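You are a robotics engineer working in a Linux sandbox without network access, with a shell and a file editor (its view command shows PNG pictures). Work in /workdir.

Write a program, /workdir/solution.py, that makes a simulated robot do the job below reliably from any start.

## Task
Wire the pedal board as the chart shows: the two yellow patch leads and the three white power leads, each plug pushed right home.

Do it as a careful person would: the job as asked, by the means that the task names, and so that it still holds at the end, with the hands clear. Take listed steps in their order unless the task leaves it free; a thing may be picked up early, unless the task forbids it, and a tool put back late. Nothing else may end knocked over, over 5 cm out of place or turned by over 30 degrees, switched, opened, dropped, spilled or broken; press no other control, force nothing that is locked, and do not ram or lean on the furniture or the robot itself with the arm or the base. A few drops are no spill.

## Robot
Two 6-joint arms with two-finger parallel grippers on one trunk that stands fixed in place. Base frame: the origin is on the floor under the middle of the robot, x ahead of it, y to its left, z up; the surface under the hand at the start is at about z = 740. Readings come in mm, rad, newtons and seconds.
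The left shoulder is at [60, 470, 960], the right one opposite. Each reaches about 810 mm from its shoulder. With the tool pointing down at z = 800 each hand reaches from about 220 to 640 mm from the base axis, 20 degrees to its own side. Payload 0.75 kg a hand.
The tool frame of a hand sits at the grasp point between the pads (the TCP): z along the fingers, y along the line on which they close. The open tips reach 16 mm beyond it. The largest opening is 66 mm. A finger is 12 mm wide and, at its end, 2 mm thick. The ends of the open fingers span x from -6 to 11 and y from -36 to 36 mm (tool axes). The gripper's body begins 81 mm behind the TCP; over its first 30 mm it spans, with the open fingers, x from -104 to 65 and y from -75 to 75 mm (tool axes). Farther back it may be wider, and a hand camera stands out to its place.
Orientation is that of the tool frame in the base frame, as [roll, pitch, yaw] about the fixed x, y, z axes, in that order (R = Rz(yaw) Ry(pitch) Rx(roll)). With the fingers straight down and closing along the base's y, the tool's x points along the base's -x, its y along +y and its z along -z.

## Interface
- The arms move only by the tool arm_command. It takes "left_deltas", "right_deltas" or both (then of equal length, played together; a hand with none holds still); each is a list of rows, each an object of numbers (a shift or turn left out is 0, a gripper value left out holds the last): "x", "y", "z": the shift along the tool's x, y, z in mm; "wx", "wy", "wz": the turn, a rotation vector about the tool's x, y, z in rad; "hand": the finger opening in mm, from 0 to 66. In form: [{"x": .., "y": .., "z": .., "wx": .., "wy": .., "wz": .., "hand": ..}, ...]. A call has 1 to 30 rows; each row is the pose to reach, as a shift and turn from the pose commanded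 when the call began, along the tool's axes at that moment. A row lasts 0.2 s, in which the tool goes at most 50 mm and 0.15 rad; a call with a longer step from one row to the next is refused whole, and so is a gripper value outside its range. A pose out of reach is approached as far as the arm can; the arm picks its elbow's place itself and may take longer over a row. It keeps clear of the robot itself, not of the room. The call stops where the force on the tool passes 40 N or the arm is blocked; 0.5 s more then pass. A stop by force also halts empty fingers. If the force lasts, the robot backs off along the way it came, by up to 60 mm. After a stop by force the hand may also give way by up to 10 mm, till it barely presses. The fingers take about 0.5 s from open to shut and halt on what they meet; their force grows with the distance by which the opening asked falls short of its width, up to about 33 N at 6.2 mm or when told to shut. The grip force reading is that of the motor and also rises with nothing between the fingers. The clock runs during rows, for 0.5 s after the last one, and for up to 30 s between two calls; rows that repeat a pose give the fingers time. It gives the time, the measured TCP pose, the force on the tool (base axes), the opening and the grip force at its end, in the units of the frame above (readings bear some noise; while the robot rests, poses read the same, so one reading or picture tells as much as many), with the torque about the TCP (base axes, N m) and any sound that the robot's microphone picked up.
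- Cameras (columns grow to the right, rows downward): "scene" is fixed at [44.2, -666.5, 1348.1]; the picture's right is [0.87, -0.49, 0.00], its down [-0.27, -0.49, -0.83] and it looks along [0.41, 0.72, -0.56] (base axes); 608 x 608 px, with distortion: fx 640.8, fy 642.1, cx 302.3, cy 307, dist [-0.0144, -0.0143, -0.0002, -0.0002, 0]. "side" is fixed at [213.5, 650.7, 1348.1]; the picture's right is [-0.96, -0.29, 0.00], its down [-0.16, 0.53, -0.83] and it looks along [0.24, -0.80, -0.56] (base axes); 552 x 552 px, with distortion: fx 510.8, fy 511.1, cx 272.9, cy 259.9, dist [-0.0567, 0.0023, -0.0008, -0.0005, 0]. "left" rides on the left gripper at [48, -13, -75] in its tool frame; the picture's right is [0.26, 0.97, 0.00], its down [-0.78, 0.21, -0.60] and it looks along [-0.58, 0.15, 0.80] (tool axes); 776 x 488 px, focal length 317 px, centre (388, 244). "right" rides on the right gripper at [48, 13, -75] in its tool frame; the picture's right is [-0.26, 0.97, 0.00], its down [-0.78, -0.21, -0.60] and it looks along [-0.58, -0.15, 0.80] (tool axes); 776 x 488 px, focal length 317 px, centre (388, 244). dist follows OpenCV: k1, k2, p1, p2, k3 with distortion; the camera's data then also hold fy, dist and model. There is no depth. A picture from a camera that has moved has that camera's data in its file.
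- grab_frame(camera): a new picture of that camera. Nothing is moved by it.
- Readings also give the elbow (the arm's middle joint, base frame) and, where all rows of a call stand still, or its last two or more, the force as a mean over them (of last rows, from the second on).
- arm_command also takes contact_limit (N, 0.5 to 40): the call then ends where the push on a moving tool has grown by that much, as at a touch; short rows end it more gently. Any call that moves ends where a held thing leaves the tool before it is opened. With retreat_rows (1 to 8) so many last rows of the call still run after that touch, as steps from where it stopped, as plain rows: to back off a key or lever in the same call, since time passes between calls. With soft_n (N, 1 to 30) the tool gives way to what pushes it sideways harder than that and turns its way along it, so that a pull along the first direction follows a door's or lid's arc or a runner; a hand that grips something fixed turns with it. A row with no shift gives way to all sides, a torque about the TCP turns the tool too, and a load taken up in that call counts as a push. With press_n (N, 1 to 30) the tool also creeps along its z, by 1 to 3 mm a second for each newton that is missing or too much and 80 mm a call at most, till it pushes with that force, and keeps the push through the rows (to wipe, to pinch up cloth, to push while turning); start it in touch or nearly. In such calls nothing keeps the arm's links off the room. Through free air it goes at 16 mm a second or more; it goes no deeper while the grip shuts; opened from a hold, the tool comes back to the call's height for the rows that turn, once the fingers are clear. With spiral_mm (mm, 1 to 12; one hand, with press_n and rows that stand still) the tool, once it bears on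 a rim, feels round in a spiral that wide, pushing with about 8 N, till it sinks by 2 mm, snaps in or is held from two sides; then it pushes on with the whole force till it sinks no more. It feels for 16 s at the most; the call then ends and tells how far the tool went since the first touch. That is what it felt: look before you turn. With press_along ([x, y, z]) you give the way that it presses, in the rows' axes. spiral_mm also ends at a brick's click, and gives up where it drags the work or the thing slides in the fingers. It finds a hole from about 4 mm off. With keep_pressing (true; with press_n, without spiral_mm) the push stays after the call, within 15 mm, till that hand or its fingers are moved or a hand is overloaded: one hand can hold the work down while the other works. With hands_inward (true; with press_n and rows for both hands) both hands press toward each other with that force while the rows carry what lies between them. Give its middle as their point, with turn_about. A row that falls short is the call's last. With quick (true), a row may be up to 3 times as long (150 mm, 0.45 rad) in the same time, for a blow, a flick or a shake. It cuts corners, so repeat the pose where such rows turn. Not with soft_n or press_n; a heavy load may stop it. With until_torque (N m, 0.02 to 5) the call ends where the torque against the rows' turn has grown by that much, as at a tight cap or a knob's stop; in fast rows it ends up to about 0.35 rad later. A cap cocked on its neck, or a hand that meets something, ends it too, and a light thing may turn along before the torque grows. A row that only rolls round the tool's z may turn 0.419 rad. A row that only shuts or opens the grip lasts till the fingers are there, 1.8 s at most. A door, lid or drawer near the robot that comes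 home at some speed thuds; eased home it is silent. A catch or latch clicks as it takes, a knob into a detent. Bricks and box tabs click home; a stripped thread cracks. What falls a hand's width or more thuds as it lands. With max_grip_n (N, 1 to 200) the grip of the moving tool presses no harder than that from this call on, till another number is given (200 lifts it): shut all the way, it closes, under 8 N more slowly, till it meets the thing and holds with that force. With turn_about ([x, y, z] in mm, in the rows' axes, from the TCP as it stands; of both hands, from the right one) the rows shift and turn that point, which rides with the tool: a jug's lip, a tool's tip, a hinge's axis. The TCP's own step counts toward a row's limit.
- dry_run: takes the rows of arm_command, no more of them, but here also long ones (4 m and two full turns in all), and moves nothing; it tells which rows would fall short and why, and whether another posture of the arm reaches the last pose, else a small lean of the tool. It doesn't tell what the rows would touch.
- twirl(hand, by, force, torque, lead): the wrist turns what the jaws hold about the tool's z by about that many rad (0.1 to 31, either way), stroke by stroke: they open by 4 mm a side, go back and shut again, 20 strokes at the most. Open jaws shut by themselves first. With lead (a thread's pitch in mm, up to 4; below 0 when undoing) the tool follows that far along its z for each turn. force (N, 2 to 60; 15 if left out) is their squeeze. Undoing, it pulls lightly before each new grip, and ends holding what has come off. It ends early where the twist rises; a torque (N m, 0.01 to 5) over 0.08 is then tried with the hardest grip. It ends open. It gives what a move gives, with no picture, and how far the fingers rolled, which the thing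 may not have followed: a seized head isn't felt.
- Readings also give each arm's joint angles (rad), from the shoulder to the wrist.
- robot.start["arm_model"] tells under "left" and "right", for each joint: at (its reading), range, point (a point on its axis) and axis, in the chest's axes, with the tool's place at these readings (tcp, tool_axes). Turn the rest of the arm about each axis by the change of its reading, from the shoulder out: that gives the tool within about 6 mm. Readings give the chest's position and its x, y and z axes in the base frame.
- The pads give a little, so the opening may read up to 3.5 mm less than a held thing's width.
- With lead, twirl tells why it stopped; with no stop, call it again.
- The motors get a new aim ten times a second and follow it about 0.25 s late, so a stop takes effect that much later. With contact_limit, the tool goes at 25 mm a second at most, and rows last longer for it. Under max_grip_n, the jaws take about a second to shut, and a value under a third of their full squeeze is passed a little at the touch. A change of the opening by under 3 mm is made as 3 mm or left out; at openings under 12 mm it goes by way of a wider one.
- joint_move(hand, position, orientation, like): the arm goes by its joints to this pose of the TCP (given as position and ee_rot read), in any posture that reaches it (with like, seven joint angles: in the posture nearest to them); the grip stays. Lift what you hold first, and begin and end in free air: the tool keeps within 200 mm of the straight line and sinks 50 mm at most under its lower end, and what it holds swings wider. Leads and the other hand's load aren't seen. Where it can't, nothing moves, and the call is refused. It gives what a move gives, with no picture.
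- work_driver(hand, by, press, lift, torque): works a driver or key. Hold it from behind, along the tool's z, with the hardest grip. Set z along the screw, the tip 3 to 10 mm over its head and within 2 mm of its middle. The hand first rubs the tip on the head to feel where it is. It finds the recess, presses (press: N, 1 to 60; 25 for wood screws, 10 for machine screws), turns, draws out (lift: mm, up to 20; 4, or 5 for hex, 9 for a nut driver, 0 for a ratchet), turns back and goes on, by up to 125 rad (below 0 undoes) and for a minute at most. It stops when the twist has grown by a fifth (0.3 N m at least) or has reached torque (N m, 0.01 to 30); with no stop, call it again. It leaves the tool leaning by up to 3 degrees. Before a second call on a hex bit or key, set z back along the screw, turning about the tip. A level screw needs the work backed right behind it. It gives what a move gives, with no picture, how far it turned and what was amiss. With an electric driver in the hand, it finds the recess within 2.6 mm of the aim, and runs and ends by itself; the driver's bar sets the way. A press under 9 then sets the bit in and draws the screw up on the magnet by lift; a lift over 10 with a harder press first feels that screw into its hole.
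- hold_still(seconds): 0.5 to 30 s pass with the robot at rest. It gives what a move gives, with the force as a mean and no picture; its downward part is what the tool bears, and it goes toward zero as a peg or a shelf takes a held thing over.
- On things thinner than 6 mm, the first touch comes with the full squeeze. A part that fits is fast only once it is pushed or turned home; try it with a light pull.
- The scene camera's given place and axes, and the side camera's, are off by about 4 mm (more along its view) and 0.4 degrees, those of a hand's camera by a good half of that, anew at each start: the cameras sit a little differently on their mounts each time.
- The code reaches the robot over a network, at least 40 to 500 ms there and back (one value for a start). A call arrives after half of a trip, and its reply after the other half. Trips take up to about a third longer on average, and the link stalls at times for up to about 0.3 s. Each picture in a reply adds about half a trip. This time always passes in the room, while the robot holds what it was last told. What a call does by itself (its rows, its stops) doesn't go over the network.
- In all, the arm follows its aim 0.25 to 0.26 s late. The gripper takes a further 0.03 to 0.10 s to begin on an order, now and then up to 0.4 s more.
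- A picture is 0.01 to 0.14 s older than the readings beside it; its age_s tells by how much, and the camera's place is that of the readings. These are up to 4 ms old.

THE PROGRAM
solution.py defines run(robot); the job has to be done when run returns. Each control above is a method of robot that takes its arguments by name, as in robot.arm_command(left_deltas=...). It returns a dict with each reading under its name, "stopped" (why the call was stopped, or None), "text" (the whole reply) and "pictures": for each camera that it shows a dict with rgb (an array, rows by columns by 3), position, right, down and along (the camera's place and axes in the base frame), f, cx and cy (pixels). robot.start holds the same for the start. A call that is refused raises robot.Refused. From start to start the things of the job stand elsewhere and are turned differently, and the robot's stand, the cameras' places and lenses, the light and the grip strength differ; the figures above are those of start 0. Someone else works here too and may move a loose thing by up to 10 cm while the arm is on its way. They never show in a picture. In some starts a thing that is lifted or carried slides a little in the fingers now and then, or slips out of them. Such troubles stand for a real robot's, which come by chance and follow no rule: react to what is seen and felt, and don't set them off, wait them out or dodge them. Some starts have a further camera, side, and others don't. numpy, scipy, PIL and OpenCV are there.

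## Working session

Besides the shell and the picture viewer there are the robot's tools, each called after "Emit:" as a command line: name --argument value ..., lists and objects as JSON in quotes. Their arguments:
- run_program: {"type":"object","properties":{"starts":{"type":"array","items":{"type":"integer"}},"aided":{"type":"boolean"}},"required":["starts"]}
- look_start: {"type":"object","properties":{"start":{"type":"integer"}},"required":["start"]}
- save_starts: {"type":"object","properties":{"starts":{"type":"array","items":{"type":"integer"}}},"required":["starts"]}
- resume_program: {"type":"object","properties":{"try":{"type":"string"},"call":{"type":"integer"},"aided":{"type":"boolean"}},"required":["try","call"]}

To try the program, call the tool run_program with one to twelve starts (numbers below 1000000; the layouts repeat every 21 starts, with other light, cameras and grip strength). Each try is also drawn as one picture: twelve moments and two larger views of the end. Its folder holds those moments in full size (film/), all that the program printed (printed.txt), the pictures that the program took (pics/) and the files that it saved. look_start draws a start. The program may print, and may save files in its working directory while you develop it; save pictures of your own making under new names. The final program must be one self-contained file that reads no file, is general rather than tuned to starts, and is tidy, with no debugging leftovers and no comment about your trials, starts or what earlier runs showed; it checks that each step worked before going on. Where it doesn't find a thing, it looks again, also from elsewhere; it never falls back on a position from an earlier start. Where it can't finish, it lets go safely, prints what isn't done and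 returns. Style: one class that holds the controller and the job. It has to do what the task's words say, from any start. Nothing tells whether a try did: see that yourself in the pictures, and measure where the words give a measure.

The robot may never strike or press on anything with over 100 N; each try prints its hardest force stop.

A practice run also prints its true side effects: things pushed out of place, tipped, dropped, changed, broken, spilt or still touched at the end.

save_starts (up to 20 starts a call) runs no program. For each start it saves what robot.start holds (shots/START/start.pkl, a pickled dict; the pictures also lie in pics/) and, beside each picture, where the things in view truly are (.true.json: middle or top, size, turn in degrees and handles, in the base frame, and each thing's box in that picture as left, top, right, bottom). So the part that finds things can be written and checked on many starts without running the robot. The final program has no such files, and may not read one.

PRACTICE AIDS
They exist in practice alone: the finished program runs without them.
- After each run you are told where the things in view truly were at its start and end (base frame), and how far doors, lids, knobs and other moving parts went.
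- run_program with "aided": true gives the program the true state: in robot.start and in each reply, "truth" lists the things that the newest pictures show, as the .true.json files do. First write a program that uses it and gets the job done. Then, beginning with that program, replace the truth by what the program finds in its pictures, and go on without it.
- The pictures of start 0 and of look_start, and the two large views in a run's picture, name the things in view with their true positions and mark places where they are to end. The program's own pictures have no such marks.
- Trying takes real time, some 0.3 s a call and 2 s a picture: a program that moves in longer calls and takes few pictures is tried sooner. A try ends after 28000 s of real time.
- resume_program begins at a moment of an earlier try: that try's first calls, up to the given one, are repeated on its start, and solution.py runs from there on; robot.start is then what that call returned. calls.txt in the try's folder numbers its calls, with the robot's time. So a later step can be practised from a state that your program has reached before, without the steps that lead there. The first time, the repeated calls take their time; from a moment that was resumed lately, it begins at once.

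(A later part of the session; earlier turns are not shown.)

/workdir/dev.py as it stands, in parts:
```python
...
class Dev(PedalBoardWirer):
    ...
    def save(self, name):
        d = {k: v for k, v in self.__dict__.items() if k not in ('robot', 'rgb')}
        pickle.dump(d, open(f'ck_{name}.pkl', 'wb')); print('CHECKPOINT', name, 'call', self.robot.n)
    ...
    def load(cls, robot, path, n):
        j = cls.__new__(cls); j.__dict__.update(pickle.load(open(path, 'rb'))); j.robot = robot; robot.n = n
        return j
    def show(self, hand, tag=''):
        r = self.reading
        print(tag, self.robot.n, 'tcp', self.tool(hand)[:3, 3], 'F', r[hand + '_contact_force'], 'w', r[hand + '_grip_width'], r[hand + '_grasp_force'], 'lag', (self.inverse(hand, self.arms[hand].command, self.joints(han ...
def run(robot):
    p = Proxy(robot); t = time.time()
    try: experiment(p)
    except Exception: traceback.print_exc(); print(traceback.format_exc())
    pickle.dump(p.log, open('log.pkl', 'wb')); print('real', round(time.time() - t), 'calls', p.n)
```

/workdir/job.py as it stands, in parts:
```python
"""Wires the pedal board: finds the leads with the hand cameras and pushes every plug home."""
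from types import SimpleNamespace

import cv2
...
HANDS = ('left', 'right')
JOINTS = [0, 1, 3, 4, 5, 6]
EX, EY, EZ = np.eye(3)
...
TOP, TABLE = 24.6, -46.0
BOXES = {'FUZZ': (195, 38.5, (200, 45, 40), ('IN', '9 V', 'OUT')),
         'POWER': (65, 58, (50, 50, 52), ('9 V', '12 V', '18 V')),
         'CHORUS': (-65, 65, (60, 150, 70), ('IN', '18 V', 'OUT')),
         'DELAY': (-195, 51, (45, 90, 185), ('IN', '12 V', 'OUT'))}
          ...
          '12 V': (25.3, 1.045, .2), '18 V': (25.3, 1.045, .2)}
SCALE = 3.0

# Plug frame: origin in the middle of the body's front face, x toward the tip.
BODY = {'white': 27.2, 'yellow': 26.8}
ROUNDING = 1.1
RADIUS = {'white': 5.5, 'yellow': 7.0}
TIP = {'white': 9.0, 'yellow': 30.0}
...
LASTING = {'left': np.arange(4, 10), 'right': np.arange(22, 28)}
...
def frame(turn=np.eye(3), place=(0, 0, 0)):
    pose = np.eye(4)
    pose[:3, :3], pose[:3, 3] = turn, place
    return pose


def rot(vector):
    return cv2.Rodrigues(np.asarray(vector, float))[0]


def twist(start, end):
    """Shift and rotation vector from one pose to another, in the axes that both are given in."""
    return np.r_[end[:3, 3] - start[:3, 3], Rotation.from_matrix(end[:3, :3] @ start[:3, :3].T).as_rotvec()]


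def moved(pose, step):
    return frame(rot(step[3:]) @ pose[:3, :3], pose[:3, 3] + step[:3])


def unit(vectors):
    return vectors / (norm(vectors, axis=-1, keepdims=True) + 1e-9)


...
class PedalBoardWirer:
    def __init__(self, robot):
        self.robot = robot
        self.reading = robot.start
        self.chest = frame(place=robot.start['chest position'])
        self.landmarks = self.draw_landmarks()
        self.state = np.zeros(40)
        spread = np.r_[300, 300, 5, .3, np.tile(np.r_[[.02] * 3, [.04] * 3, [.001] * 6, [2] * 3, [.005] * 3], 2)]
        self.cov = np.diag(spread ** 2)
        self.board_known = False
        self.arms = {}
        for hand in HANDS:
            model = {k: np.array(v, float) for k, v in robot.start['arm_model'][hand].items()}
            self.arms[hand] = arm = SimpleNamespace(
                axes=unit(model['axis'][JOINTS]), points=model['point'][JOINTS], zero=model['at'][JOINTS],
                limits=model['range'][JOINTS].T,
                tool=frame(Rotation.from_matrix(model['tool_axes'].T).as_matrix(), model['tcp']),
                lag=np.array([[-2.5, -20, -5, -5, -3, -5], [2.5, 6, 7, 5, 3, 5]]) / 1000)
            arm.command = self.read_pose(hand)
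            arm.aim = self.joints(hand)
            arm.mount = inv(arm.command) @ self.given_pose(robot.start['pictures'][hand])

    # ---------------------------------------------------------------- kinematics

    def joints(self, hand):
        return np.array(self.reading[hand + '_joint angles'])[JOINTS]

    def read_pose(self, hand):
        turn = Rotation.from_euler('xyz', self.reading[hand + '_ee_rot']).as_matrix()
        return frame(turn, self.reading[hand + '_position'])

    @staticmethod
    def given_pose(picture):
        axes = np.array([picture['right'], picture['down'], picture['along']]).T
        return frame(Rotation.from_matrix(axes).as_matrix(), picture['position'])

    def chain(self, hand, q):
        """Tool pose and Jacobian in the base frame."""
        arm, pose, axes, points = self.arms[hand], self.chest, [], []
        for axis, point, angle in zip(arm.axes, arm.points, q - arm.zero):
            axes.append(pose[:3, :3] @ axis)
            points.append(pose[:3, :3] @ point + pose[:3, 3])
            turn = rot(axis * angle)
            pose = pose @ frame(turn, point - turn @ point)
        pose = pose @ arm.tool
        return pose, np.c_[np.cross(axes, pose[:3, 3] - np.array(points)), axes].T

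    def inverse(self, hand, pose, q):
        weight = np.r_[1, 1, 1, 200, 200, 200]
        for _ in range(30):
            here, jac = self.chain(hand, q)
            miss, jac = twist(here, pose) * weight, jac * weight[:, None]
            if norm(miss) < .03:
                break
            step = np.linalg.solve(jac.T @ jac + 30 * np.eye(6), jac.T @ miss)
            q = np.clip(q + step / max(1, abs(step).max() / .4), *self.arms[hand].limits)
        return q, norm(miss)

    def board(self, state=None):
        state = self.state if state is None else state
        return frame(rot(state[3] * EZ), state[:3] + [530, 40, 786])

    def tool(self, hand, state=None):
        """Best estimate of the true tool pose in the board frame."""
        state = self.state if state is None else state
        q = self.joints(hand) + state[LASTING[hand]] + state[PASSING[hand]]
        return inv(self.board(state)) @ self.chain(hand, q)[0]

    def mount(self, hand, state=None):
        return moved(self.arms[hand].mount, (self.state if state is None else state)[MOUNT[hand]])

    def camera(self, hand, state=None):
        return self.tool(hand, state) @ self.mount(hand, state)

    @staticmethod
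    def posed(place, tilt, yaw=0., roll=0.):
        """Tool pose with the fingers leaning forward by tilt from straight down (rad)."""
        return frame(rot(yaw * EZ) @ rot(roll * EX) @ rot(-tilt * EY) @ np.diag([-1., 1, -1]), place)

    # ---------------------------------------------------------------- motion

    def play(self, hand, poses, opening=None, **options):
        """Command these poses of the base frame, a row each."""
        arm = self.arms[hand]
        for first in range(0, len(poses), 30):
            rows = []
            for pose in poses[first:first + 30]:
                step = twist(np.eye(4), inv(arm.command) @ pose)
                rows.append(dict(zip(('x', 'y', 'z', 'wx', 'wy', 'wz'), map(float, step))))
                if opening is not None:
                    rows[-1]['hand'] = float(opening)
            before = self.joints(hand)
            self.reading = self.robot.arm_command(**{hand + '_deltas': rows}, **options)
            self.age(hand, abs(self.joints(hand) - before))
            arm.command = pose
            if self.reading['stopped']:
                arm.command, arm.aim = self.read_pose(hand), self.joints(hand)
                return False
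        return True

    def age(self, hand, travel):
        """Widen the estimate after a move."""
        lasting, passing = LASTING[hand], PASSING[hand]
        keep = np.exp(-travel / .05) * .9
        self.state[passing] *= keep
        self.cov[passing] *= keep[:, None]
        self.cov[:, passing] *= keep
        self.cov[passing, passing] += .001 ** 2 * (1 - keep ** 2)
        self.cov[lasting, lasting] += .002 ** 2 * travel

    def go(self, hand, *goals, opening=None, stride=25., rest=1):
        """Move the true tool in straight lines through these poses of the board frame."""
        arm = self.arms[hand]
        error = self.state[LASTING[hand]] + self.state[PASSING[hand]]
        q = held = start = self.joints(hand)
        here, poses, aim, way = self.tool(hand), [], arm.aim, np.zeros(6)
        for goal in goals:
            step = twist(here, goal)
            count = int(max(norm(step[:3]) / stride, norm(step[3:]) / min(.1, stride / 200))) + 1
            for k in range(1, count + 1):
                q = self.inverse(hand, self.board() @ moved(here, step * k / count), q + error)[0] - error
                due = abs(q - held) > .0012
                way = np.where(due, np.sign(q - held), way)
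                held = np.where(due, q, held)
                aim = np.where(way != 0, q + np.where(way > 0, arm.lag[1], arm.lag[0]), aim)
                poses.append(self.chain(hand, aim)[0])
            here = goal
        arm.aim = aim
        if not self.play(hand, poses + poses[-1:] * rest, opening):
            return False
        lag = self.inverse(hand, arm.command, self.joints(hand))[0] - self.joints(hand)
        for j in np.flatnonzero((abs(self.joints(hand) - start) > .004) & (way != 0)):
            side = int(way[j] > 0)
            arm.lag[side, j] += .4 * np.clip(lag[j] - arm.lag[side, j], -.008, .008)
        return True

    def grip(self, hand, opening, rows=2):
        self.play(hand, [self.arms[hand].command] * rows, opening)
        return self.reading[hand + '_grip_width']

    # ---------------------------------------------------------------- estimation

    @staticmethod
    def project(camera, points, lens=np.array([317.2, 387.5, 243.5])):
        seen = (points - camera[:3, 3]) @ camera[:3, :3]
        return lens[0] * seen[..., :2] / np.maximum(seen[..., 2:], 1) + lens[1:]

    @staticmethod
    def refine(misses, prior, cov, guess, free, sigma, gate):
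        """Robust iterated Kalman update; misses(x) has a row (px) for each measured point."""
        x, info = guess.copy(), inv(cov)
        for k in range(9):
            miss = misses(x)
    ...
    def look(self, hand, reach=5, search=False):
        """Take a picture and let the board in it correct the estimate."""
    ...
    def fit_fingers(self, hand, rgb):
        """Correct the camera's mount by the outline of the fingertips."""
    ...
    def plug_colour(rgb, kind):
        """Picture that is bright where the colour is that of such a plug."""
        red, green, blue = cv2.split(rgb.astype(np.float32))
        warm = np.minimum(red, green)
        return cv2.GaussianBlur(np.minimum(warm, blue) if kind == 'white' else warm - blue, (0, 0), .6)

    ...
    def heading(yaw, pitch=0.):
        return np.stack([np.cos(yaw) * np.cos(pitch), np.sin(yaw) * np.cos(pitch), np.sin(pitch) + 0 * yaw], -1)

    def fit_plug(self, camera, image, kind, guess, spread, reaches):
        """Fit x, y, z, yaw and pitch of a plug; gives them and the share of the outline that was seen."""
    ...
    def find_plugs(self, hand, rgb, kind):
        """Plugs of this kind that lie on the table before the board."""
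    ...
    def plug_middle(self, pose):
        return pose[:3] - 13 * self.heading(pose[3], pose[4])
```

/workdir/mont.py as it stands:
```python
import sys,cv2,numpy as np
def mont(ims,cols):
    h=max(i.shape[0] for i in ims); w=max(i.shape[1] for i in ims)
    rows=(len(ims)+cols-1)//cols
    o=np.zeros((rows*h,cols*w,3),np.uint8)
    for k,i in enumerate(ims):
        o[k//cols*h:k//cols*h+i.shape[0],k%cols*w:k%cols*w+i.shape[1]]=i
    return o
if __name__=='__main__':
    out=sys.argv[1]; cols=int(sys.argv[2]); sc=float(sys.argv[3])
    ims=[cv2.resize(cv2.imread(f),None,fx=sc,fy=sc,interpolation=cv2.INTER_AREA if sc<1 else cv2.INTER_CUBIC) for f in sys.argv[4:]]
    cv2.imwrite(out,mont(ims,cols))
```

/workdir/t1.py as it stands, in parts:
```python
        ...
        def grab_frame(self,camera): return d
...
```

```bash
cd /workdir; cat > e8.py <<'E'
def experiment(robot):
    j = Dev.load(robot, '/workdir/runs/006_start0/ck_pre.pkl', 35); h = 'left'; arm = j.arms[h]
    j.go(h, moved(j.tool(h), np.r_[-25, 0, 10, 0, 0, 0]), stride=5)
    q0 = j.inverse(h, arm.command, j.joints(h))[0]
    def fine():
        q = j.joints(h); pose, jac = j.chain(h, q)
        return q + np.linalg.pinv(jac[:3]) @ (np.array(j.reading[h + '_position']) - pose[:3, 3])
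    for name, idx, step, spike in (('j5', 4, 1.5, 0), ('j5 spike', 4, 1.5, 1), ('j3', 2, 1.5, 0), ('j4', 3, 2.5, 0), ('j4 spike', 3, 2.5, 1), ('j0', 0, 1, 0)):
        print(name); out = []
        for k in range(16):
            q0[idx] += step / 1000; T = j.chain(h, q0)[0]
            j.play(h, ([T @ frame(rot(.04 * EZ))] if spike else []) + [T, T])
            out.append((fine() - q0) * 1000)
        print(np.array(out).T)
E
cat job.py dev.py e8.py > solution.py
```

```text
(no output)
```

Emit:
resume_program --try "006_start0" --call 35 --aided true

```text
start 0: the program ran to its end; ended at 148 s after 97 calls; force stops 0; side effects: pb lead1 a is still touched; picture: runs/013_start0/film.png
truly, at the start (base frame, mm): yellow patch lead middle [341.0, 82.0, 743.0]; yellow patch plug middle [450.0, 112.0, 747.0], turned 93.0 degrees; yellow patch plug middle [453.0, 64.0, 747.0], turned 93.0 degrees; yellow patch lead middle [357.0, -93.0, 743.0]; yellow patch plug middle [469.0, -107.0, 747.0], turned 70.0 degrees; yellow patch plug middle [453.0, -152.0, 747.0], turned 70.0 degrees; white power lead middle [346.0, 178.0, 742.0]; white power plug middle [456.0, 205.0, 745.0], turned 92.0 degrees; white power plug middle [457.0, 157.0, 745.0], turned 92.0 degrees; white power lead middle [342.0, 14.0, 742.0]; white power plug middle [455.0, 22.0, 745.0], turned 82.0 degrees; white power plug middle [448.0, -25.0, 745.0], turned 82.0 degrees; white power lead middle [311.0, -277.0, 742.0]; white power plug middle [418.0, -241.0, 745.0], turned 96.0 degrees; white power plug middle [423.0, -289.0, 745.0], turned 96.0 degrees; red-tipped pole piece middle [380.0, 355.0, 754.0], turned -90.0 degrees
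truly, at the end (base frame, mm): yellow patch lead middle [343.0, 109.0, 757.0]; yellow patch plug middle [446.0, 136.0, 792.0], turned 92.0 degrees; yellow patch plug middle [457.0, 60.0, 747.0], turned 77.0 degrees; yellow patch lead middle [357.0, -93.0, 743.0]; yellow patch plug middle [469.0, -107.0, 747.0], turned 70.0 degrees; yellow patch plug middle [453.0, -152.0, 747.0], turned 70.0 degrees; white power lead middle [346.0, 178.0, 742.0]; white power plug middle [456.0, 205.0, 745.0], turned 92.0 degrees; white power plug middle [457.0, 157.0, 745.0], turned 92.0 degrees; white power lead middle [342.0, 14.0, 742.0]; white power plug middle [455.0, 22.0, 745.0], turned 82.0 degrees; white power plug middle [448.0, -25.0, 745.0], turned 82.0 degrees; white power lead middle [311.0, -277.0, 742.0]; white power plug middle [418.0, -241.0, 745.0], turned 96.0 degrees; white power plug middle [423.0, -289.0, 745.0], turned 96.0 degrees; pedal board middle [581.0, -33.0, 782.0], turned -90.0 degrees
.7 -16.7 -16.7 -14.7  -5.7  -7.7  -7.7 -14.7  -9.7 -17.7  -3.7 -12.7  -2.7 -16.7]]
j3
[[ -1.5  -1.5  -1.4  -1.6  -1.5  -1.6  -1.5  -1.6  -1.4  -1.9  -2.   -1.9  -1.3  -1.1  -1.1  -1.5]
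 [  8.4   8.3   7.9   7.6   7.1   6.3   6.2   5.9   5.4   5.2   5.1   5.1   4.8   5.    4.7   4.2]
 [ -5.1  -6.4  -7.5  -3.3  -3.3  -2.   -3.3  -3.6  -3.   -4.4  -5.5  -6.6  -0.7  -2.3  -3.2  -2.1]
 [  6.6   6.7   6.8   1.7   1.8   2.    5.    4.8   3.1   5.1   4.7   1.8  -5.1  -7.1  -6.9  -7.3]
 [ -5.4  -5.3  -5.   -5.   -4.7  -6.1  -6.3  -6.5  -6.   -0.7  -1.3  -1.2  -2.1  -2.3  -1.9  -4.8]
 [-14.7 -10.7 -10.7  -2.7  -0.7  -0.7  -3.7  -3.7  -0.7  -3.7  -2.7   1.3  10.3  11.3   8.3   8.3]]
j4
[[ -2.   -2.   -1.9  -1.4  -1.5  -1.5  -1.5  -1.5  -1.6  -1.7  -1.7  -1.8  -1.7  -1.8  -1.7  -1.4]
 [  4.6   4.6   4.3   4.1   3.9   3.7   3.9   3.7   3.    2.9   3.2   3.3   3.    2.4   2.5   3. ]
 [ -2.6  -2.6  -2.1  -1.9  -2.4  -2.4  -2.8  -2.8  -2.3  -2.   -2.2  -2.1  -1.5  -0.4  -0.6  -1.5]
 [ -6.9  -9.4 -11.8  -0.2  -0.8  -3.3   1.1  -1.4  -3.8  -4.3   0.2  -2.3  -4.9   4.8   2.3  -0.1]
 [ -5.   -5.   -4.8   0.2   0.1   0.2  -0.    0.1   0.5   0.6  -4.5  -4.5  -4.6  -0.9  -1.    0.8]
 [  4.3   4.3   4.3   1.3   1.3   1.3  -2.7  -2.7  -2.7  -2.7  -2.7  -2.7  -2.7  -3.7  -3.7  -3.7]]
j4 spike
[[ -1.6  -1.4  -1.5  -1.3  -1.4  -1.2  -1.6  -1.1  -1.4  -1.7  -1.8  -1.3  -1.4  -1.1  -1.6  -1.6]
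 [  2.6   1.7   1.6   1.6   1.7   1.6   2.    1.5   1.6   1.6   1.8   2.    1.6   1.3   1.1   1.2]
 [ -1.5  -0.5  -0.8  -0.2  -0.2  -0.2  -0.8  -0.1   0.2  -0.3  -0.    0.9   1.6   1.8   2.4   2.1]
 [ -0.6  11.1   1.5  -3.   -7.5  -3.   -1.7  -6.   -3.5   2.9  -4.5  -7.2  -8.6  -4.   -6.5  -2. ]
 [  0.3  -1.1   0.9   0.7  -1.3   0.6  -1.6  -4.3  -1.1  -1.2  -4.2  -2.8  -2.4  -4.3  -5.9  -1. ]
 [ -0.7 -16.7  -2.7  -3.7   4.3  -2.7  -5.7   3.3  -5.7  -3.7   1.3  -2.7   3.3  -5.7  -0.7  -2.7]]
j0
[[ -2.8  -3.7  -4.4  -5.5  -4.6  -4.9  -6.   -5.6  -5.3  -4.4  -3.7  -4.7  -2.5   0.6  -0.4  -1.3]
 [  1.1   1.1   1.1   1.1   0.4   1.    1.    1.4   1.3   0.7   0.3   0.3   1.    0.7   0.7   0.7]
 [  2.3   2.1   2.2   1.8   1.4   0.1   0.   -0.1   0.4   0.9   1.5   1.5   1.2   1.3   1.3   2. ]
 [ -2.   -2.   -1.9  -2.    1.8   2.1  -9.   -9.9 -10.4 -10.3 -10.1 -10.1 -10.2 -10.1 -10.1 -10. ]
 [ -1.4  -1.6  -1.6  -1.7  -1.7   0.3  -4.2  -4.5  -4.8  -4.4  -4.5  -4.5  -3.    0.2   0.2  -2.6]
 [ -2.7  -2.7  -2.7  -2.7  -2.7  -2.7  10.3  13.3  13.3  13.3  13.3  13.3  13.3  13.3  13.3  13.3]]
real 146 calls 132
```

```bash
cd /workdir; head -16 runs/013*/printed.txt
```

```text
j5
[[ -1.3  -1.4  -1.   -0.8  -1.   -1.1  -1.   -1.   -1.2  -1.   -1.1  -1.1  -1.2  -1.5  -1.5  -1.6]
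 [ 20.   19.6  19.4  18.9  18.6  17.6  17.2  16.5  16.3  15.9  15.6  15.2  14.8  14.7  14.5  14.1]
 [-11.1 -10.7 -10.   -9.5  -7.7  -6.7  -5.5  -4.7  -4.2  -3.6  -3.7  -4.1  -3.7  -4.1  -4.3  -4.6]
 [ 13.8  13.8  11.8  11.9   6.9   6.6   4.9   4.6   4.8   2.9   2.9   2.8   2.9   8.8   8.7   8.6]
 [  2.    0.5  -0.2  -1.4  -2.8  -5.   -5.9  -7.7  -2.5  -3.7  -5.1  -6.7  -8.4  -1.   -2.5  -3.9]
 [-12.7 -12.7 -12.7 -12.7  -7.7  -7.7  -7.7  -7.7   1.3   1.3   1.3   1.3   1.3 -12.7 -12.7 -12.7]]
j5 spike
[[ -1.3  -1.3  -1.6  -1.4  -0.9  -0.5  -1.4  -1.2  -1.4  -1.6  -1.2  -1.1  -1.   -1.   -1.1  -1.3]
 [ 13.2  12.4  12.   11.1  11.5  11.3  10.4  10.2   9.7   9.2   8.5   9.1   8.4   7.9   8.9   8.5]
 [ -4.6  -3.   -2.4  -3.3  -3.9  -3.8  -3.5  -3.1  -2.4  -2.4  -1.9  -2.5  -3.1  -2.9  -3.9  -3.5]
 [  8.6   2.   -0.1  11.9   8.9   4.9   1.9   2.7   4.9   9.9   2.   11.9   2.8   2.8   1.6   6.7]
 [  1.4  -6.2  -2.7  -3.9  -0.5  -2.1  -2.9  -4.6  -0.7   0.5  -0.8  -0.7  -2.2  -1.5  -1.7  -5.4]
 [ -7.7  -2.7  -5.7 -16.7 -16.7 -14.7  -5.7  -7.7  -7.7 -14.7  -9.7 -17.7  -3.7 -12.7  -2.7 -16.7]]
j3
[[ -1.5  -1.5  -1.4  -1.6  -1.5  -1.6  -1.5  -1.6  -1.4  -1.9  -2.   -1.9  -1.3  -1.1  -1.1  -1.5]
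```

```bash
cd /workdir; cp job.py old/job_v1.py; python3 - <<'E'
s=open('job.py').read()
s=s.replace("""from types import SimpleNamespace
""","""from itertools import permutations
from types import SimpleNamespace
""")
s=s.replace("""SCALE = 3.0
""","""SCALE = 3.0
WIRING = {'yellow': [('FUZZ OUT', 'CHORUS IN'), ('CHORUS OUT', 'DELAY IN')],
          'white': [('FUZZ 9 V', 'POWER 9 V'), ('POWER 12 V', 'DELAY 12 V'), ('POWER 18 V', 'CHORUS 18 V')]}
SOCKETS = {f'{name} {label}': box[0] + 40. - 40 * k for name, box in BOXES.items() for k, label in enumerate(box[3])}
""")
s=s.replace("""        self.reading = robot.start
        self.chest""","""        self.chest""")
s=s.replace("""        self.board_known = False
""","")
s=s.replace("""/ 1000)
            arm.command = self.read_pose(hand)
            arm.aim = self.joints(hand)
""","""/ 1000)
        self.note(robot.start)
        for hand, arm in self.arms.items():
            arm.command, arm.aim = self.read_pose(hand), arm.q
""")
s=s.replace("""    def joints(self, hand):
        return np.array(self.reading[hand + '_joint angles'])[JOINTS]
""","""    def note(self, reading):
        \"\"\"Keep a reply; the finely read position sharpens the coarsely read joint angles.\"\"\"
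        self.reading = reading
        for hand, arm in self.arms.items():
            q = np.array(reading[hand + '_joint angles'])[JOINTS]
            pose, jac = self.chain(hand, q)
            arm.q = q + jac[:3].T @ np.linalg.solve(jac[:3] @ jac[:3].T + 4e3 * np.eye(3),
                                                    reading[hand + '_position'] - pose[:3, 3])

    def joints(self, hand):
        return self.arms[hand].q
""")
s=s.replace("self.reading = self.robot.arm_command(**{hand + '_deltas': rows}, **options)","self.note(self.robot.arm_command(**{hand + '_deltas': rows}, **options))")
s=s.replace("""        self.cov[passing, passing] += .001 ** 2""","""        self.cov[passing, passing] += .0007 ** 2""")
s+='''
    @staticmethod
    def plug_frame(pose):
        return frame(rot(pose[3] * EZ) @ rot(-pose[4] * EY), pose[:3])

    # ---------------------------------------------------------------- planning

    def strain(self, hand, pose):
        """How awkward this pose of the board frame is for the arm; infinite if it is of no use."""
        arm = self.arms[hand]
        goal, q = self.board() @ pose, arm.zero
        upright = self.posed(goal[:3, 3] + [-30, 0, 60], 0, np.arctan2(-goal[0, 1], goal[1, 1]))
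        q, miss = self.inverse(hand, goal, self.inverse(hand, upright, q)[0])
        q = q - self.state[LASTING[hand]]
        if miss > 1 or q[2] < .3 or q[4] < .22 or abs(q[3]) > 2.2 or abs(q[5]) > 2.9:
            return np.inf
        return 4 * max(0, .9 - q[2]) ** 2 + 10 * max(0, .5 - q[4]) ** 2

    def reachable(self, hand, pose):
        """The pose, drawn toward the arm's shoulder as far as needed."""
        shoulder = (inv(self.board()) @ self.chest @ np.r_[self.arms[hand].points[1], 1])[:3]
        step = np.r_[15 * unit((shoulder - pose[:3, 3]) * [1, 1, 0]), 0, 0, 0]
        for _ in range(25):
            if self.strain(hand, pose) < 1.2:
                break
            pose = moved(pose, step)
        return pose

    def grasp_pose(self, kind, pose, tilt, up=0.):
        """Tool pose round the plug's body, with the fingertips level with its underside."""
        back = max(14, 15 + 16 * np.sin(tilt) - 8.3 * np.cos(tilt))
        rise = 16 * np.cos(tilt) + 8.3 * np.sin(tilt) - RADIUS[kind] + up
        return self.posed(pose[:3] - back * self.heading(pose[3], pose[4]) + rise * EZ, tilt, pose[3])

    # ---------------------------------------------------------------- the job

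    def park(self, hand):
        side = 1 if hand == 'left' else -1
        home = inv(self.board()) @ self.posed([330, 400 * side, 980], 0)
        here = self.tool(hand)
        if norm(home[:3, 3] - here[:3, 3]) > 40:
            self.go(hand, moved(here, np.r_[0, 0, max(0, 70 - here[2, 3]), 0, 0, 0]), home, stride=40)

    def travel(self, hand, goal, level, opening=None, stride=35.):
        """Go up to this level at least, across and down to the goal, with the other arm out of the way."""
        self.park(HANDS[hand == 'left'])
        ends = [moved(pose, np.r_[0, 0, max(0, level - pose[2, 3]), 0, 0, 0]) for pose in (self.tool(hand), goal)]
        return self.go(hand, *ends, goal, opening=opening, stride=stride)

    def settle(self, hand, goal, point=np.zeros(3), within=.7, tries=4):
        """Go to the goal until this point of the tool frame is close to its place."""
        for _ in range(tries):
            self.go(hand, goal, stride=10)
            miss = ((self.tool(hand) - goal) @ np.r_[point, 1])[:3]
            if norm(miss[1:]) < within:
                break
        return miss

    def prepare(self):
        for hand in HANDS:
            rgb = self.robot.start['pictures'][hand]['rgb']
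            self.fit_fingers(hand, rgb)
        for hand in HANDS:
            self.look(hand, search=True)

    def survey(self, views):
        found = []
        for y in views:
            hand = HANDS[int((self.board() @ [-110, y, 0, 1])[1] < 0)]
            self.travel(hand, self.reachable(hand, self.posed([-110, y, 140], 0)), 100, 66)
            rgb = self.look(hand, 10)
            for kind in RADIUS:
                for plug in self.find_plugs(hand, rgb, kind):
                    if plug.share > .78 and plug.score > 90:
                        plug.range = norm(plug.pose[:3] - self.camera(hand)[:3, 3])
                        found.append(plug)
        kept = []
        for plug in sorted(found, key=lambda plug: plug.range):
            if all(norm(self.plug_middle(plug.pose) - self.plug_middle(other.pose)) > 10 for other in kept):
                kept.append(plug)
        return sorted(kept, key=lambda plug: -plug.pose[1])

    def pick(self, hand, plug, tilt):
        kind = plug.kind
        self.travel(hand, self.grasp_pose(kind, plug.pose, tilt, 55), 70, 28)
        for up, spread, reaches in ((20, [4, 4, 1, .1, .02], (12, 12, 6, 3, 2)), (5, [2, 2, 1, .05, .02], (10, 6, 3, 2))):
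            rgb = self.look(hand)
            pose, share = self.fit_plug(self.camera(hand), self.plug_colour(rgb, kind), kind, plug.pose, spread, reaches)
            if share < .6:
                return False
            plug.pose = np.r_[pose[:2], TABLE + RADIUS[kind], pose[3], 0]
            self.go(hand, self.grasp_pose(kind, plug.pose, tilt, up), stride=12)
        self.settle(hand, self.grasp_pose(kind, plug.pose, tilt, -.5), within=1.5, tries=3)
        width = self.grip(hand, 0, 4)
        arm = self.arms[hand]
        arm.tilt = tilt
        arm.hold = inv(self.grasp_pose(kind, np.zeros(5), tilt)) 
        return abs(width - (2 * RADIUS[kind] - 1.7)) < 1.5

    def see_hold(self, hand, kind):
        """Measure how the plug sits between the fingers."""
        arm, rgb = self.arms[hand], self.look(hand)
        upright = self.posed([0, 0, 0], arm.tilt)
        plug = upright @ arm.hold
        guess = np.array([plug[0, 3], 0, plug[2, 3], 0, np.arcsin(plug[2, 0])])
        pose, share = self.fit_plug(upright @ self.mount(hand), self.plug_colour(rgb, kind), kind, guess,
                                    [3, .3, 3, .006, .1], (12, 8, 4, 2))
        if share > .6:
            arm.hold = inv(upright) @ self.plug_frame(pose)
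        return share > .6

    def held(self, hand):
        return self.tool(hand) @ self.arms[hand].hold
'''
open('job.py','w').write(s)
E
cat > e9.py <<'E'
def truth(robot, cam='scene'):
    robot.grab_frame(camera=cam)
    print('   TRUTH', [(t['name'][:6], t['centre'], t.get('yaw'), t.get('tilt')) for t in robot.log[-1][3].get('truth', []) if 'board' in t['name'] or 'plug' in t['name'] and t['centre'][2] > 760])
def experiment(robot):
    j = Dev(robot); h = 'left'; T = np.radians(40); arm = j.arms[h]
    j.prepare()
    P = j.survey([200, 70, -70, -200])
    for p in P: print(p.kind, p.pose[:3], np.degrees(p.pose[3]).round(1), round(p.share, 2), p.score)
    p = P[0]; j.plugs = P
    print(j.pick(h, p, T)); j.show(h)
    y = 195; tip = TIP[p.kind]
    j.travel(h, frame(place=[-tip - 25, y, 30]) @ inv(arm.hold), 45, stride=15); j.see_hold(h, p.kind)
    j.go(h, frame(place=[-tip - 14, y, -4]) @ inv(arm.hold), stride=10); j.see_hold(h, p.kind)
    point = (arm.hold @ [tip, 0, 0, 1])[:3]
    print(j.settle(h, frame(place=[-tip - 4, y, 0]) @ inv(arm.hold), point)); j.look(h)
    j.save('pre'); truth(robot)
    print(j.settle(h, frame(place=[-tip - 3, y, 0]) @ inv(arm.hold), point))
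    for x in (-1, 1, 3, 5, 7):
        j.go(h, frame(place=[x - tip, y, 0]) @ inv(arm.hold), stride=5); j.show(h, f'x {x}'); print('    tip', (j.held(h) @ [tip, 0, 0, 1])[:3])
    j.see_hold(h, p.kind); truth(robot)
E
cat job.py dev.py e9.py > solution.py
```

```text
(no output)
```

Emit:
run_program --starts '[0]' --aided true

```text
start 0: the program ran to its end; ended at 55 s after 36 calls; force stops 0; side effects: pb lead3 a is still touched; picture: runs/014_start0/film.png
truly, at the start (base frame, mm): yellow patch lead middle [341.0, 82.0, 743.0]; yellow patch plug middle [450.0, 112.0, 747.0], turned 93.0 degrees; yellow patch plug middle [453.0, 64.0, 747.0], turned 93.0 degrees; yellow patch lead middle [357.0, -93.0, 743.0]; yellow patch plug middle [469.0, -107.0, 747.0], turned 70.0 degrees; yellow patch plug middle [453.0, -152.0, 747.0], turned 70.0 degrees; white power lead middle [346.0, 178.0, 742.0]; white power plug middle [456.0, 205.0, 745.0], turned 92.0 degrees; white power plug middle [457.0, 157.0, 745.0], turned 92.0 degrees; white power lead middle [342.0, 14.0, 742.0]; white power plug middle [455.0, 22.0, 745.0], turned 82.0 degrees; white power plug middle [448.0, -25.0, 745.0], turned 82.0 degrees; white power lead middle [311.0, -277.0, 742.0]; white power plug middle [418.0, -241.0, 745.0], turned 96.0 degrees; white power plug middle [423.0, -289.0, 745.0], turned 96.0 degrees; red-tipped pole piece middle [380.0, 355.0, 754.0], turned -90.0 degrees
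truly, at the end (base frame, mm): yellow patch lead middle [341.0, 82.0, 743.0]; yellow patch plug middle [450.0, 112.0, 747.0], turned 93.0 degrees; yellow patch plug middle [453.0, 64.0, 747.0], turned 93.0 degrees; yellow patch lead middle [357.0, -93.0, 743.0]; yellow patch plug middle [469.0, -107.0, 747.0], turned 70.0 degrees; yellow patch plug middle [453.0, -152.0, 747.0], turned 70.0 degrees; white power lead middle [380.0, 169.0, 753.0]; white power plug middle [504.0, 162.0, 785.0], turned 90.0 degrees; white power plug middle [465.0, 152.0, 746.0], turned 103.0 degrees; white power lead middle [342.0, 14.0, 742.0]; white power plug middle [455.0, 22.0, 745.0], turned 82.0 degrees; white power plug middle [448.0, -25.0, 745.0], turned 82.0 degrees; white power lead middle [311.0, -277.0, 742.0]; white power plug middle [418.0, -241.0, 745.0], turned 96.0 degrees; white power plug middle [423.0, -289.0, 745.0], turned 96.0 degrees; pedal board middle [581.0, -33.0, 782.0], turned -90.0 degrees
truly, parts that move: brown flat box left front ear turns from 90 (shut) to 0 (open) degrees: -0 at the start, -0 to -0 on the way, -0 at the end
 [1.  1.4 0.4] [ 1.2 -1.1 -1.5] board [ -0.5 -71.9   4.7] -4.5
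  look 12 right m=10 tcp [-108.1 -200.6  138. ] corr [-0.   0.3  0.2] [0.9 0.1 0.9] board [ -0.6 -72.    5.2] -4.7
white [-56.4 237.7 -40.5] 1.6 0.95 184.8609
white [-54.8 189.7 -40.5] 1.7 1.0 190.90689
yellow [-72.3 144.9 -39. ] 3.3 1.0 170.8647
yellow [-69.3  96.7 -39. ] 3.5 0.95 166.34381
white [-56.8  52.6 -40.5] 351.9 0.98 183.11691
white [-63.5   5.  -40.5] 351.9 0.98 196.15135
yellow [-52.3 -75.8 -39. ] 340.4 1.0 183.03522
yellow [ -68.2 -121.1  -39.1] 340.7 1.0 176.46072
white [ -92.2 -207.5  -40.5] 6.7 0.86 171.34525
white [ -86.5 -255.2  -40.5] 6.3 0.91 156.88602
  look 15 left m=5 tcp [-74.2 240.8  25.9] corr [0.8 2.8 0.1] [-1.   3.   7.7] board [ -1.1 -71.6   5.1] -2.2
   fit white [-56.2 237.4 -40.8] [ 2.3 -0.4] 0.91
  look 17 left m=0 tcp [-75.1 235.1  -7.6] corr [0. 0. 0.] [0. 0. 0.] board [ -1.1 -71.6   5.1] -2.2
   fit white [-56.5 236.9 -40.7] [ 2.3 -0.3] 0.98
True
 20 tcp [-74.4 236.1 -28.6] F [-1.3, 1.7, 2.1] w 9.8 32.8 lag [ 2.2  5.9  0.8 -5.5  2.  -1.2]
  look 22 left m=8 tcp [-54.5 194.9  41.4] corr [-0.  -0.2 -0.1] [ 0.6 -2.3 -2.1] board [ -0.7 -71.8   6.2] -2.0
   fit white [ 18.4  -0.1 -12. ] [0.1 0. ] 0.7
  look 24 left m=2 tcp [-42.4 194.8   8.2] corr [0. 0. 0.] [0. 0. 0.] board [ -0.7 -71.8   6.2] -2.0
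   fit white [ 18.3  -0.2 -11.7] [0.  0.4] 0.75
[-0.3 -0.1  0. ]
  look 27 left m=2 tcp [-31.4 194.9  12. ] corr [0. 0. 0.] [0. 0. 0.] board [ -0.7 -71.8   6.2] -2.0
CHECKPOINT pre call 27
   TRUTH [('white ', [499.0, 162.0, 786.0], 90.0, 89)]
[-0.8 -0.4  0. ]
x -1 30 tcp [-28.6 195.2  10.6] F [-3.2, 2.3, 1.3] w 9.6 32.7 lag [ -4.    5.   -1.6 -10.4  -2.7   7.3]
    tip [ -1.4 195.1  -1.3]
x 1 31 tcp [-27.9 195.8  10.7] F [-2.6, 2.7, 1.3] w 9.6 33.3 lag [-4.9  5.  -6.7 -1.9 -1.6  1.9]
    tip [ -0.8 195.6  -1.3]
x 3 32 tcp [-26.9 195.   11.4] F [-10.6, 6.0, 7.1] w 9.6 33.1 lag [-7.4  9.5 -7.2 -8.2 -3.1 -1.9]
    tip [  0.2 194.9  -0.7]
x 5 33 tcp [-26.5 194.8  11.4] F [-10.8, 5.7, 5.9] w 9.6 33.3 lag [-11.   11.3 -12.6 -16.8  -8.3  -6.5]
    tip [  0.6 194.7  -0.6]
x 7 34 tcp [-25.8 194.6  11. ] F [-14.4, 9.8, 7.9] w 9.6 32.9 lag [-13.   12.5 -17.6 -12.6  -8.8 -12.2]
    tip [  1.3 194.4  -1. ]
  look 35 left m=3 tcp [-25.7 194.4  11.3] corr [ 0.1 -0.2  0.3] [-1.6 -0.7  0. ] board [ -0.6 -71.9   6.5] -1.5
   fit white [ 18.8   0.  -11.5] [0.3 2.2] 0.75
   TRUTH [('white ', [504.0, 162.0, 785.0], 90.0, 90), ('pedal ', [581.0, -33.0, 782.0], -90.0, 0)]
real 74 calls 36
```

```bash
cd /workdir; head -9 runs/014*/printed.txt; python3 - <<'E'
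import cv2,glob
f=sorted(glob.glob('runs/014_start0/pics/*left.png'))
print(f)
ims=[cv2.imread(x)[::-1,::-1] for x in (f[2],f[-4],f[-3],f[-1])]
from mont import mont
cv2.imwrite('tmp/v.jpg',mont(ims,2))
E
```

```text
  look 1 left m=14 tcp [-203.8  161.6  256.4] corr [-1.7 71.5 -5. ] [-1.8 -4.6 24. ] board [  0.1 -77.8   1.4] -23.0
  look 2 right m=18 tcp [-201.6 -103.2  260.7] corr [-0.  -1.7 -1.8] [  4.2 -19.2 -51.4] board [  4.6 -72.3   2.2] -0.9
  look 5 left m=10 tcp [-105.8  200.3  144.8] corr [5.1 1.  3.5] [-10.7  12.5   1.9] board [  1.3 -71.3   2. ] 8.8
  look 7 left m=16 tcp [-110.    70.2  138.7] corr [ 1.1 -0.2  0.2] [ 4.  -1.   3.9] board [  0.3 -70.9   3.6] -2.1
  look 10 right m=13 tcp [-108.5  -67.9  140.4] corr [1.  1.4 0.4] [ 1.2 -1.1 -1.5] board [ -0.5 -71.9   4.7] -4.5
  look 12 right m=10 tcp [-108.1 -200.6  138. ] corr [-0.   0.3  0.2] [0.9 0.1 0.9] board [ -0.6 -72.    5.2] -4.7
white [-56.4 237.7 -40.5] 1.6 0.95 184.8609
white [-54.8 189.7 -40.5] 1.7 1.0 190.90689
yellow [-72.3 144.9 -39. ] 3.3 1.0 170.8647
['runs/014_start0/pics/000_left.png', 'runs/014_start0/pics/001_left.png', 'runs/014_start0/pics/006_left.png', 'runs/014_start0/pics/009_left.png', 'runs/014_start0/pics/019_left.png', 'runs/014_start0/pics/022_left.png', 'runs/014_start0/pics/028_left.png', 'runs/014_start0/pics/030_left.png', 'runs/014_start0/pics/033_left.png', 'runs/014_start0/pics/043_left.png']
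```

View /workdir/tmp/v.jpg

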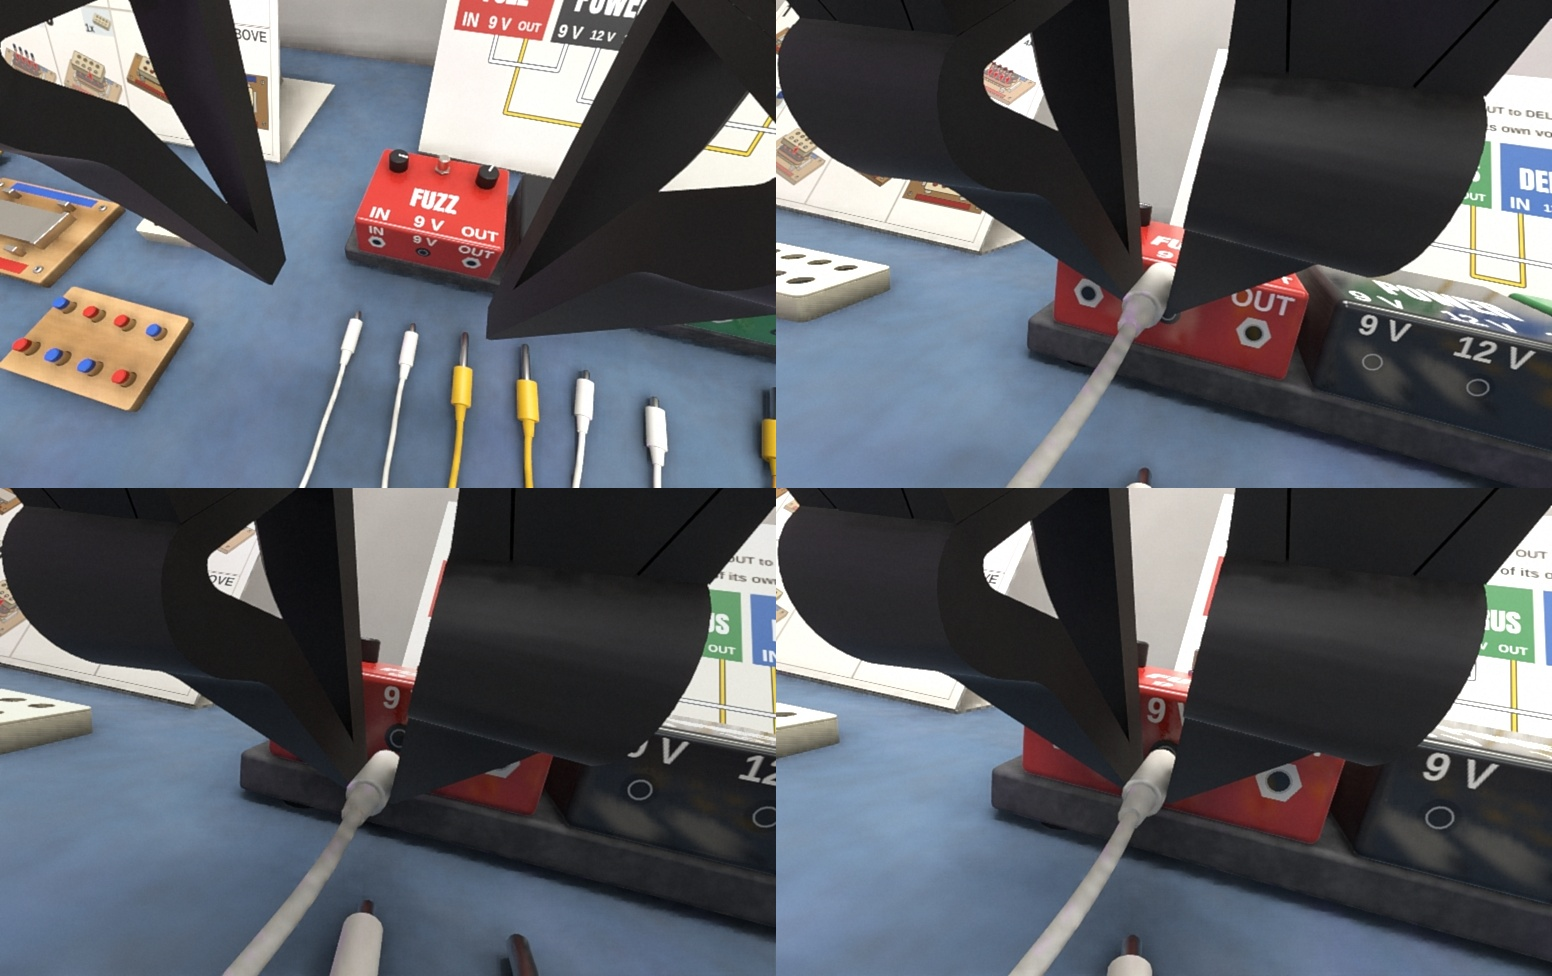

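```bash
cd /workdir; python3 - <<'E'
s=open('dev.py').read()
s=s.replace('''    def show(self, hand, tag=''):
        r = self.reading
        print(tag, self.robot.n, 'tcp', self.tool(hand)[:3, 3], 'F', r[hand + '_contact_force'], 'w', r[hand + '_grip_width'], r[hand + '_grasp_force'], 'lag', (self.inverse(hand, self.arms[hand].command, self.joints(hand))[0] - self.joints(hand)) * 1000)
''','''    def show(self, hand, tag='', tip=None):
        r = self.reading; J = self.chain(hand, self.joints(hand))[1]; J[:3] /= 1000
        tau = -J.T @ np.r_[r[hand + '_contact_force'], r[hand + '_moment']]
        P = self.tool(hand) if tip is None else self.held(hand) @ frame(place=[tip, 0, 0])
        f = lambda v, n=1: '[' + ' '.join(f'{x:5.{n}f}' for x in v) + ']'
        print(tag, self.robot.n, f(P[:3, 3]), '' if tip is None else f(np.degrees([P[1, 0], P[2, 0]])), 'F', f(self.board()[:3, :3].T @ r[hand + '_contact_force']), 'w', r[hand + '_grip_width'], 'lag', f((self.inverse(hand, self.arms[hand].command, self.joints(hand))[0] - self.joints(hand)) * 1000, 0), 'tau', f(tau))
''')
s=s.replace("def run(robot):",'''def truth(robot, cam='scene', z=760):
    robot.grab_frame(camera=cam)
    print('   TRUTH', [(t['name'][:6], t['centre'], t.get('yaw'), t.get('tilt')) for t in robot.log[-1][3].get('truth', []) if 'board' in t['name'] or 'plug' in t['name'] and t['centre'][2] > z])
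def run(robot):''')
open('dev.py','w').write(s)
E
cat > e10.py <<'E'
def experiment(robot):
    j = Dev.load(robot, '/workdir/runs/014_start0/ck_pre.pkl', 27); h = 'left'; arm = j.arms[h]
    y = 195; tip = 9; point = (arm.hold @ [tip, 0, 0, 1])[:3]
    at = lambda x, dy=0, dz=0: frame(place=[x - tip, y + dy, dz]) @ inv(arm.hold)
    for x, dy, dz in ((-14, 0, 0), (-14, 0, 10), (-14, 0, 0), (-14, 10, 0), (-14, 0, 0), (-8, 0, 0)):
        j.go(h, at(x, dy, dz), stride=5); j.show(h, 'free', tip)
    print(j.settle(h, at(-3), point, .5))
    for x in (-1, 1, 2):
        j.go(h, at(x), stride=5); j.show(h, f'x {x}', tip)
    K = np.array([63, 400, 330, 100, 150, 30.])
    def force(F):
        q = j.joints(h); T, J = j.chain(h, q)
        way = np.linalg.solve(J, np.r_[j.board()[:3, 0], 0, 0, 0]); J[:3] /= 1000
        lever = j.board()[:3, :3] @ (j.tool(h)[:3, :3] @ arm.hold[:3, 3]) / 1000
        f = j.board()[:3, 0] * F
        lag = J.T @ np.r_[f, np.cross(lever, f)] / K + np.where(way > 0, arm.lag[1], arm.lag[0]) * [1, 1, 1, 0, 0, 0]
        goal = j.chain(h, q + lag)[0]; d = twist(arm.command, goal)
        j.play(h, [moved(arm.command, d * min(1, k / 3)) for k in range(1, 5)])
        j.show(h, f'F {F:2d}', tip)
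    for F in (2, 4, 6, 8, 10, 10, 12, 12, 14, 14, 16, 16): force(F)
    truth(robot); j.see_hold(h, 'white')
    for F in (8, 0): force(F)
    for x in (2, 0, -2, -4, -6): j.go(h, at(x), stride=5); j.show(h, f'x {x}', tip)
E
cat job.py dev.py e10.py > solution.py
```

```text
(no output)
```

Emit:
resume_program --try "014_start0" --call 27 --aided true

```text
start 0: the program ran to its end; ended at 89 s after 34 calls; force stops 0; side effects: pb lead3 a is still touched; picture: runs/015_start0/film.png
truly, at the start (base frame, mm): yellow patch lead middle [341.0, 82.0, 743.0]; yellow patch plug middle [450.0, 112.0, 747.0], turned 93.0 degrees; yellow patch plug middle [453.0, 64.0, 747.0], turned 93.0 degrees; yellow patch lead middle [357.0, -93.0, 743.0]; yellow patch plug middle [469.0, -107.0, 747.0], turned 70.0 degrees; yellow patch plug middle [453.0, -152.0, 747.0], turned 70.0 degrees; white power lead middle [346.0, 178.0, 742.0]; white power plug middle [456.0, 205.0, 745.0], turned 92.0 degrees; white power plug middle [457.0, 157.0, 745.0], turned 92.0 degrees; white power lead middle [342.0, 14.0, 742.0]; white power plug middle [455.0, 22.0, 745.0], turned 82.0 degrees; white power plug middle [448.0, -25.0, 745.0], turned 82.0 degrees; white power lead middle [311.0, -277.0, 742.0]; white power plug middle [418.0, -241.0, 745.0], turned 96.0 degrees; white power plug middle [423.0, -289.0, 745.0], turned 96.0 degrees; red-tipped pole piece middle [380.0, 355.0, 754.0], turned -90.0 degrees
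truly, at the end (base frame, mm): yellow patch lead middle [341.0, 82.0, 743.0]; yellow patch plug middle [450.0, 112.0, 747.0], turned 93.0 degrees; yellow patch plug middle [453.0, 64.0, 747.0], turned 93.0 degrees; yellow patch lead middle [357.0, -93.0, 743.0]; yellow patch plug middle [469.0, -107.0, 747.0], turned 70.0 degrees; yellow patch plug middle [453.0, -152.0, 747.0], turned 70.0 degrees; white power lead middle [381.0, 170.0, 753.0]; white power plug middle [497.0, 163.0, 785.0], turned 90.0 degrees; white power plug middle [474.0, 149.0, 746.0], turned 103.0 degrees; white power lead middle [342.0, 14.0, 742.0]; white power plug middle [455.0, 22.0, 745.0], turned 82.0 degrees; white power plug middle [448.0, -25.0, 745.0], turned 82.0 degrees; white power lead middle [311.0, -277.0, 742.0]; white power plug middle [418.0, -241.0, 745.0], turned 96.0 degrees; white power plug middle [423.0, -289.0, 745.0], turned 96.0 degrees; blue-tipped pole piece middle [416.0, 355.0, 754.0], turned -90.0 degrees
truly, parts that move: brown flat box left front ear turns from 90 (shut) to 0 (open) degrees: -0 at the start, -0 to -0 on the way, -0 at the end
    -8   -15     1    10] tau [ -3.4  -1.1  -2.3  -0.6   0.3   0.1]
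F 10 46 [  4.0 195.4  -0.3] [  1.1  -1.1] F [ -9.7   0.6   0.2] w 9.6 lag [  -52     4   -10   -11     0     4] tau [ -2.9  -1.2  -2.7  -0.7  -0.0   0.1]
F 12 47 [  4.6 195.3  -0.1] [  1.2  -1.3] F [-11.6  -0.0   1.0] w 9.6 lag [  -60     3    -9   -24     2    12] tau [ -3.6  -0.9  -2.8  -1.0   0.1  -0.0]
F 12 48 [  5.0 195.3  -0.2] [  1.3  -1.7] F [-13.0   1.7   1.7] w 9.6 lag [  -60     3    -9   -28     1    16] tau [ -3.4  -0.8  -3.4  -0.9  -0.2   0.1]
F 14 49 [  5.7 195.3  -0.2] [  1.4  -1.7] F [-14.6  -0.5   1.3] w 9.6 lag [  -70     2   -13   -15     2     1] tau [ -4.7  -1.1  -3.4  -1.1   0.1   0.0]
F 14 50 [  9.3 195.6  -0.5] [  1.5  -1.7] F [-10.5  -0.8  -2.7] w 9.6 lag [  -65    -3    -5   -17     4     7] tau [ -3.8  -2.6  -3.4  -1.0   0.4   0.1]
F 16 51 [  9.5 195.6  -0.6] [  1.4  -1.9] F [-17.8   0.7   2.6] w 9.6 lag [  -81     2   -14   -22     0    11] tau [ -5.3  -0.8  -4.2  -1.1  -0.2   0.1]
F 16 52 [  9.7 195.6  -0.7] [  1.3  -2.0] F [-18.6   1.3   5.4] w 9.6 lag [  -81     2   -15   -20     0     9] tau [ -5.3   0.6  -3.6  -1.0  -0.2   0.1]
   TRUTH [('white ', [513.0, 162.0, 787.0], 91.0, 88), ('pedal ', [581.0, -33.0, 782.0], -90.0, 0)]
  look 54 left m=3 tcp [-16.9 194.9  12.7] corr [ 0.2 -0.5  0.6] [-3.2 -0.1  0.7] board [ -0.8 -71.7   6.2] -1.1
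   fit white [ 18.3  -0.1 -11.7] [0.1 1. ] 0.75
F  8 55 [  9.8 195.0  -0.1] [  1.6  -1.6] F [-14.1   3.5   5.0] w 9.6 lag [  -41     5    -8   -18    -0     8] tau [ -3.0   0.7  -3.0  -0.7  -0.6   0.1]
F  0 56 [  9.7 194.9   0.1] [  1.8  -1.6] F [ -4.3   2.9   5.9] w 9.6 lag [   -3     7    -3    -1    -2    -3] tau [  0.0   2.4  -0.0   0.0  -0.7  -0.0]
x 2 57 [  1.8 194.8   0.3] [  0.3  -0.1] F [  1.8  -3.8  -1.9] w 9.6 lag [    0   -19     8   -11    -0     2] tau [ -1.1  -0.3   0.9  -0.0   0.8  -0.0]
x 0 58 [ -0.2 195.2   0.2] [  0.2  -0.0] F [  3.3  -3.3  -2.9] w 9.6 lag [    0   -19     7   -10    -1     1] tau [ -0.4  -0.8   0.9   0.0   0.7  -0.1]
x -2 59 [ -1.0 195.6   0.4] [  0.2  -0.0] F [  4.0  -4.1  -3.4] w 9.6 lag [    3   -20    10   -13    -3     7] tau [ -0.4  -0.9   1.1   0.1   0.7  -0.1]
x -4 60 [ -3.5 195.3   0.5] [ -0.0   0.0] F [  3.1  -3.9  -2.5] w 9.6 lag [    2   -19     9   -11    -3     8] tau [ -0.7  -0.6   1.0   0.1   0.7  -0.0]
x -6 61 [ -6.2 195.4  -0.3] [  0.1   0.0] F [  3.4  -3.1  -2.5] w 9.6 lag [    1   -19     7    -6    -3    -0] tau [ -0.2  -0.6   0.9   0.1   0.5  -0.0]
real 48 calls 61
```

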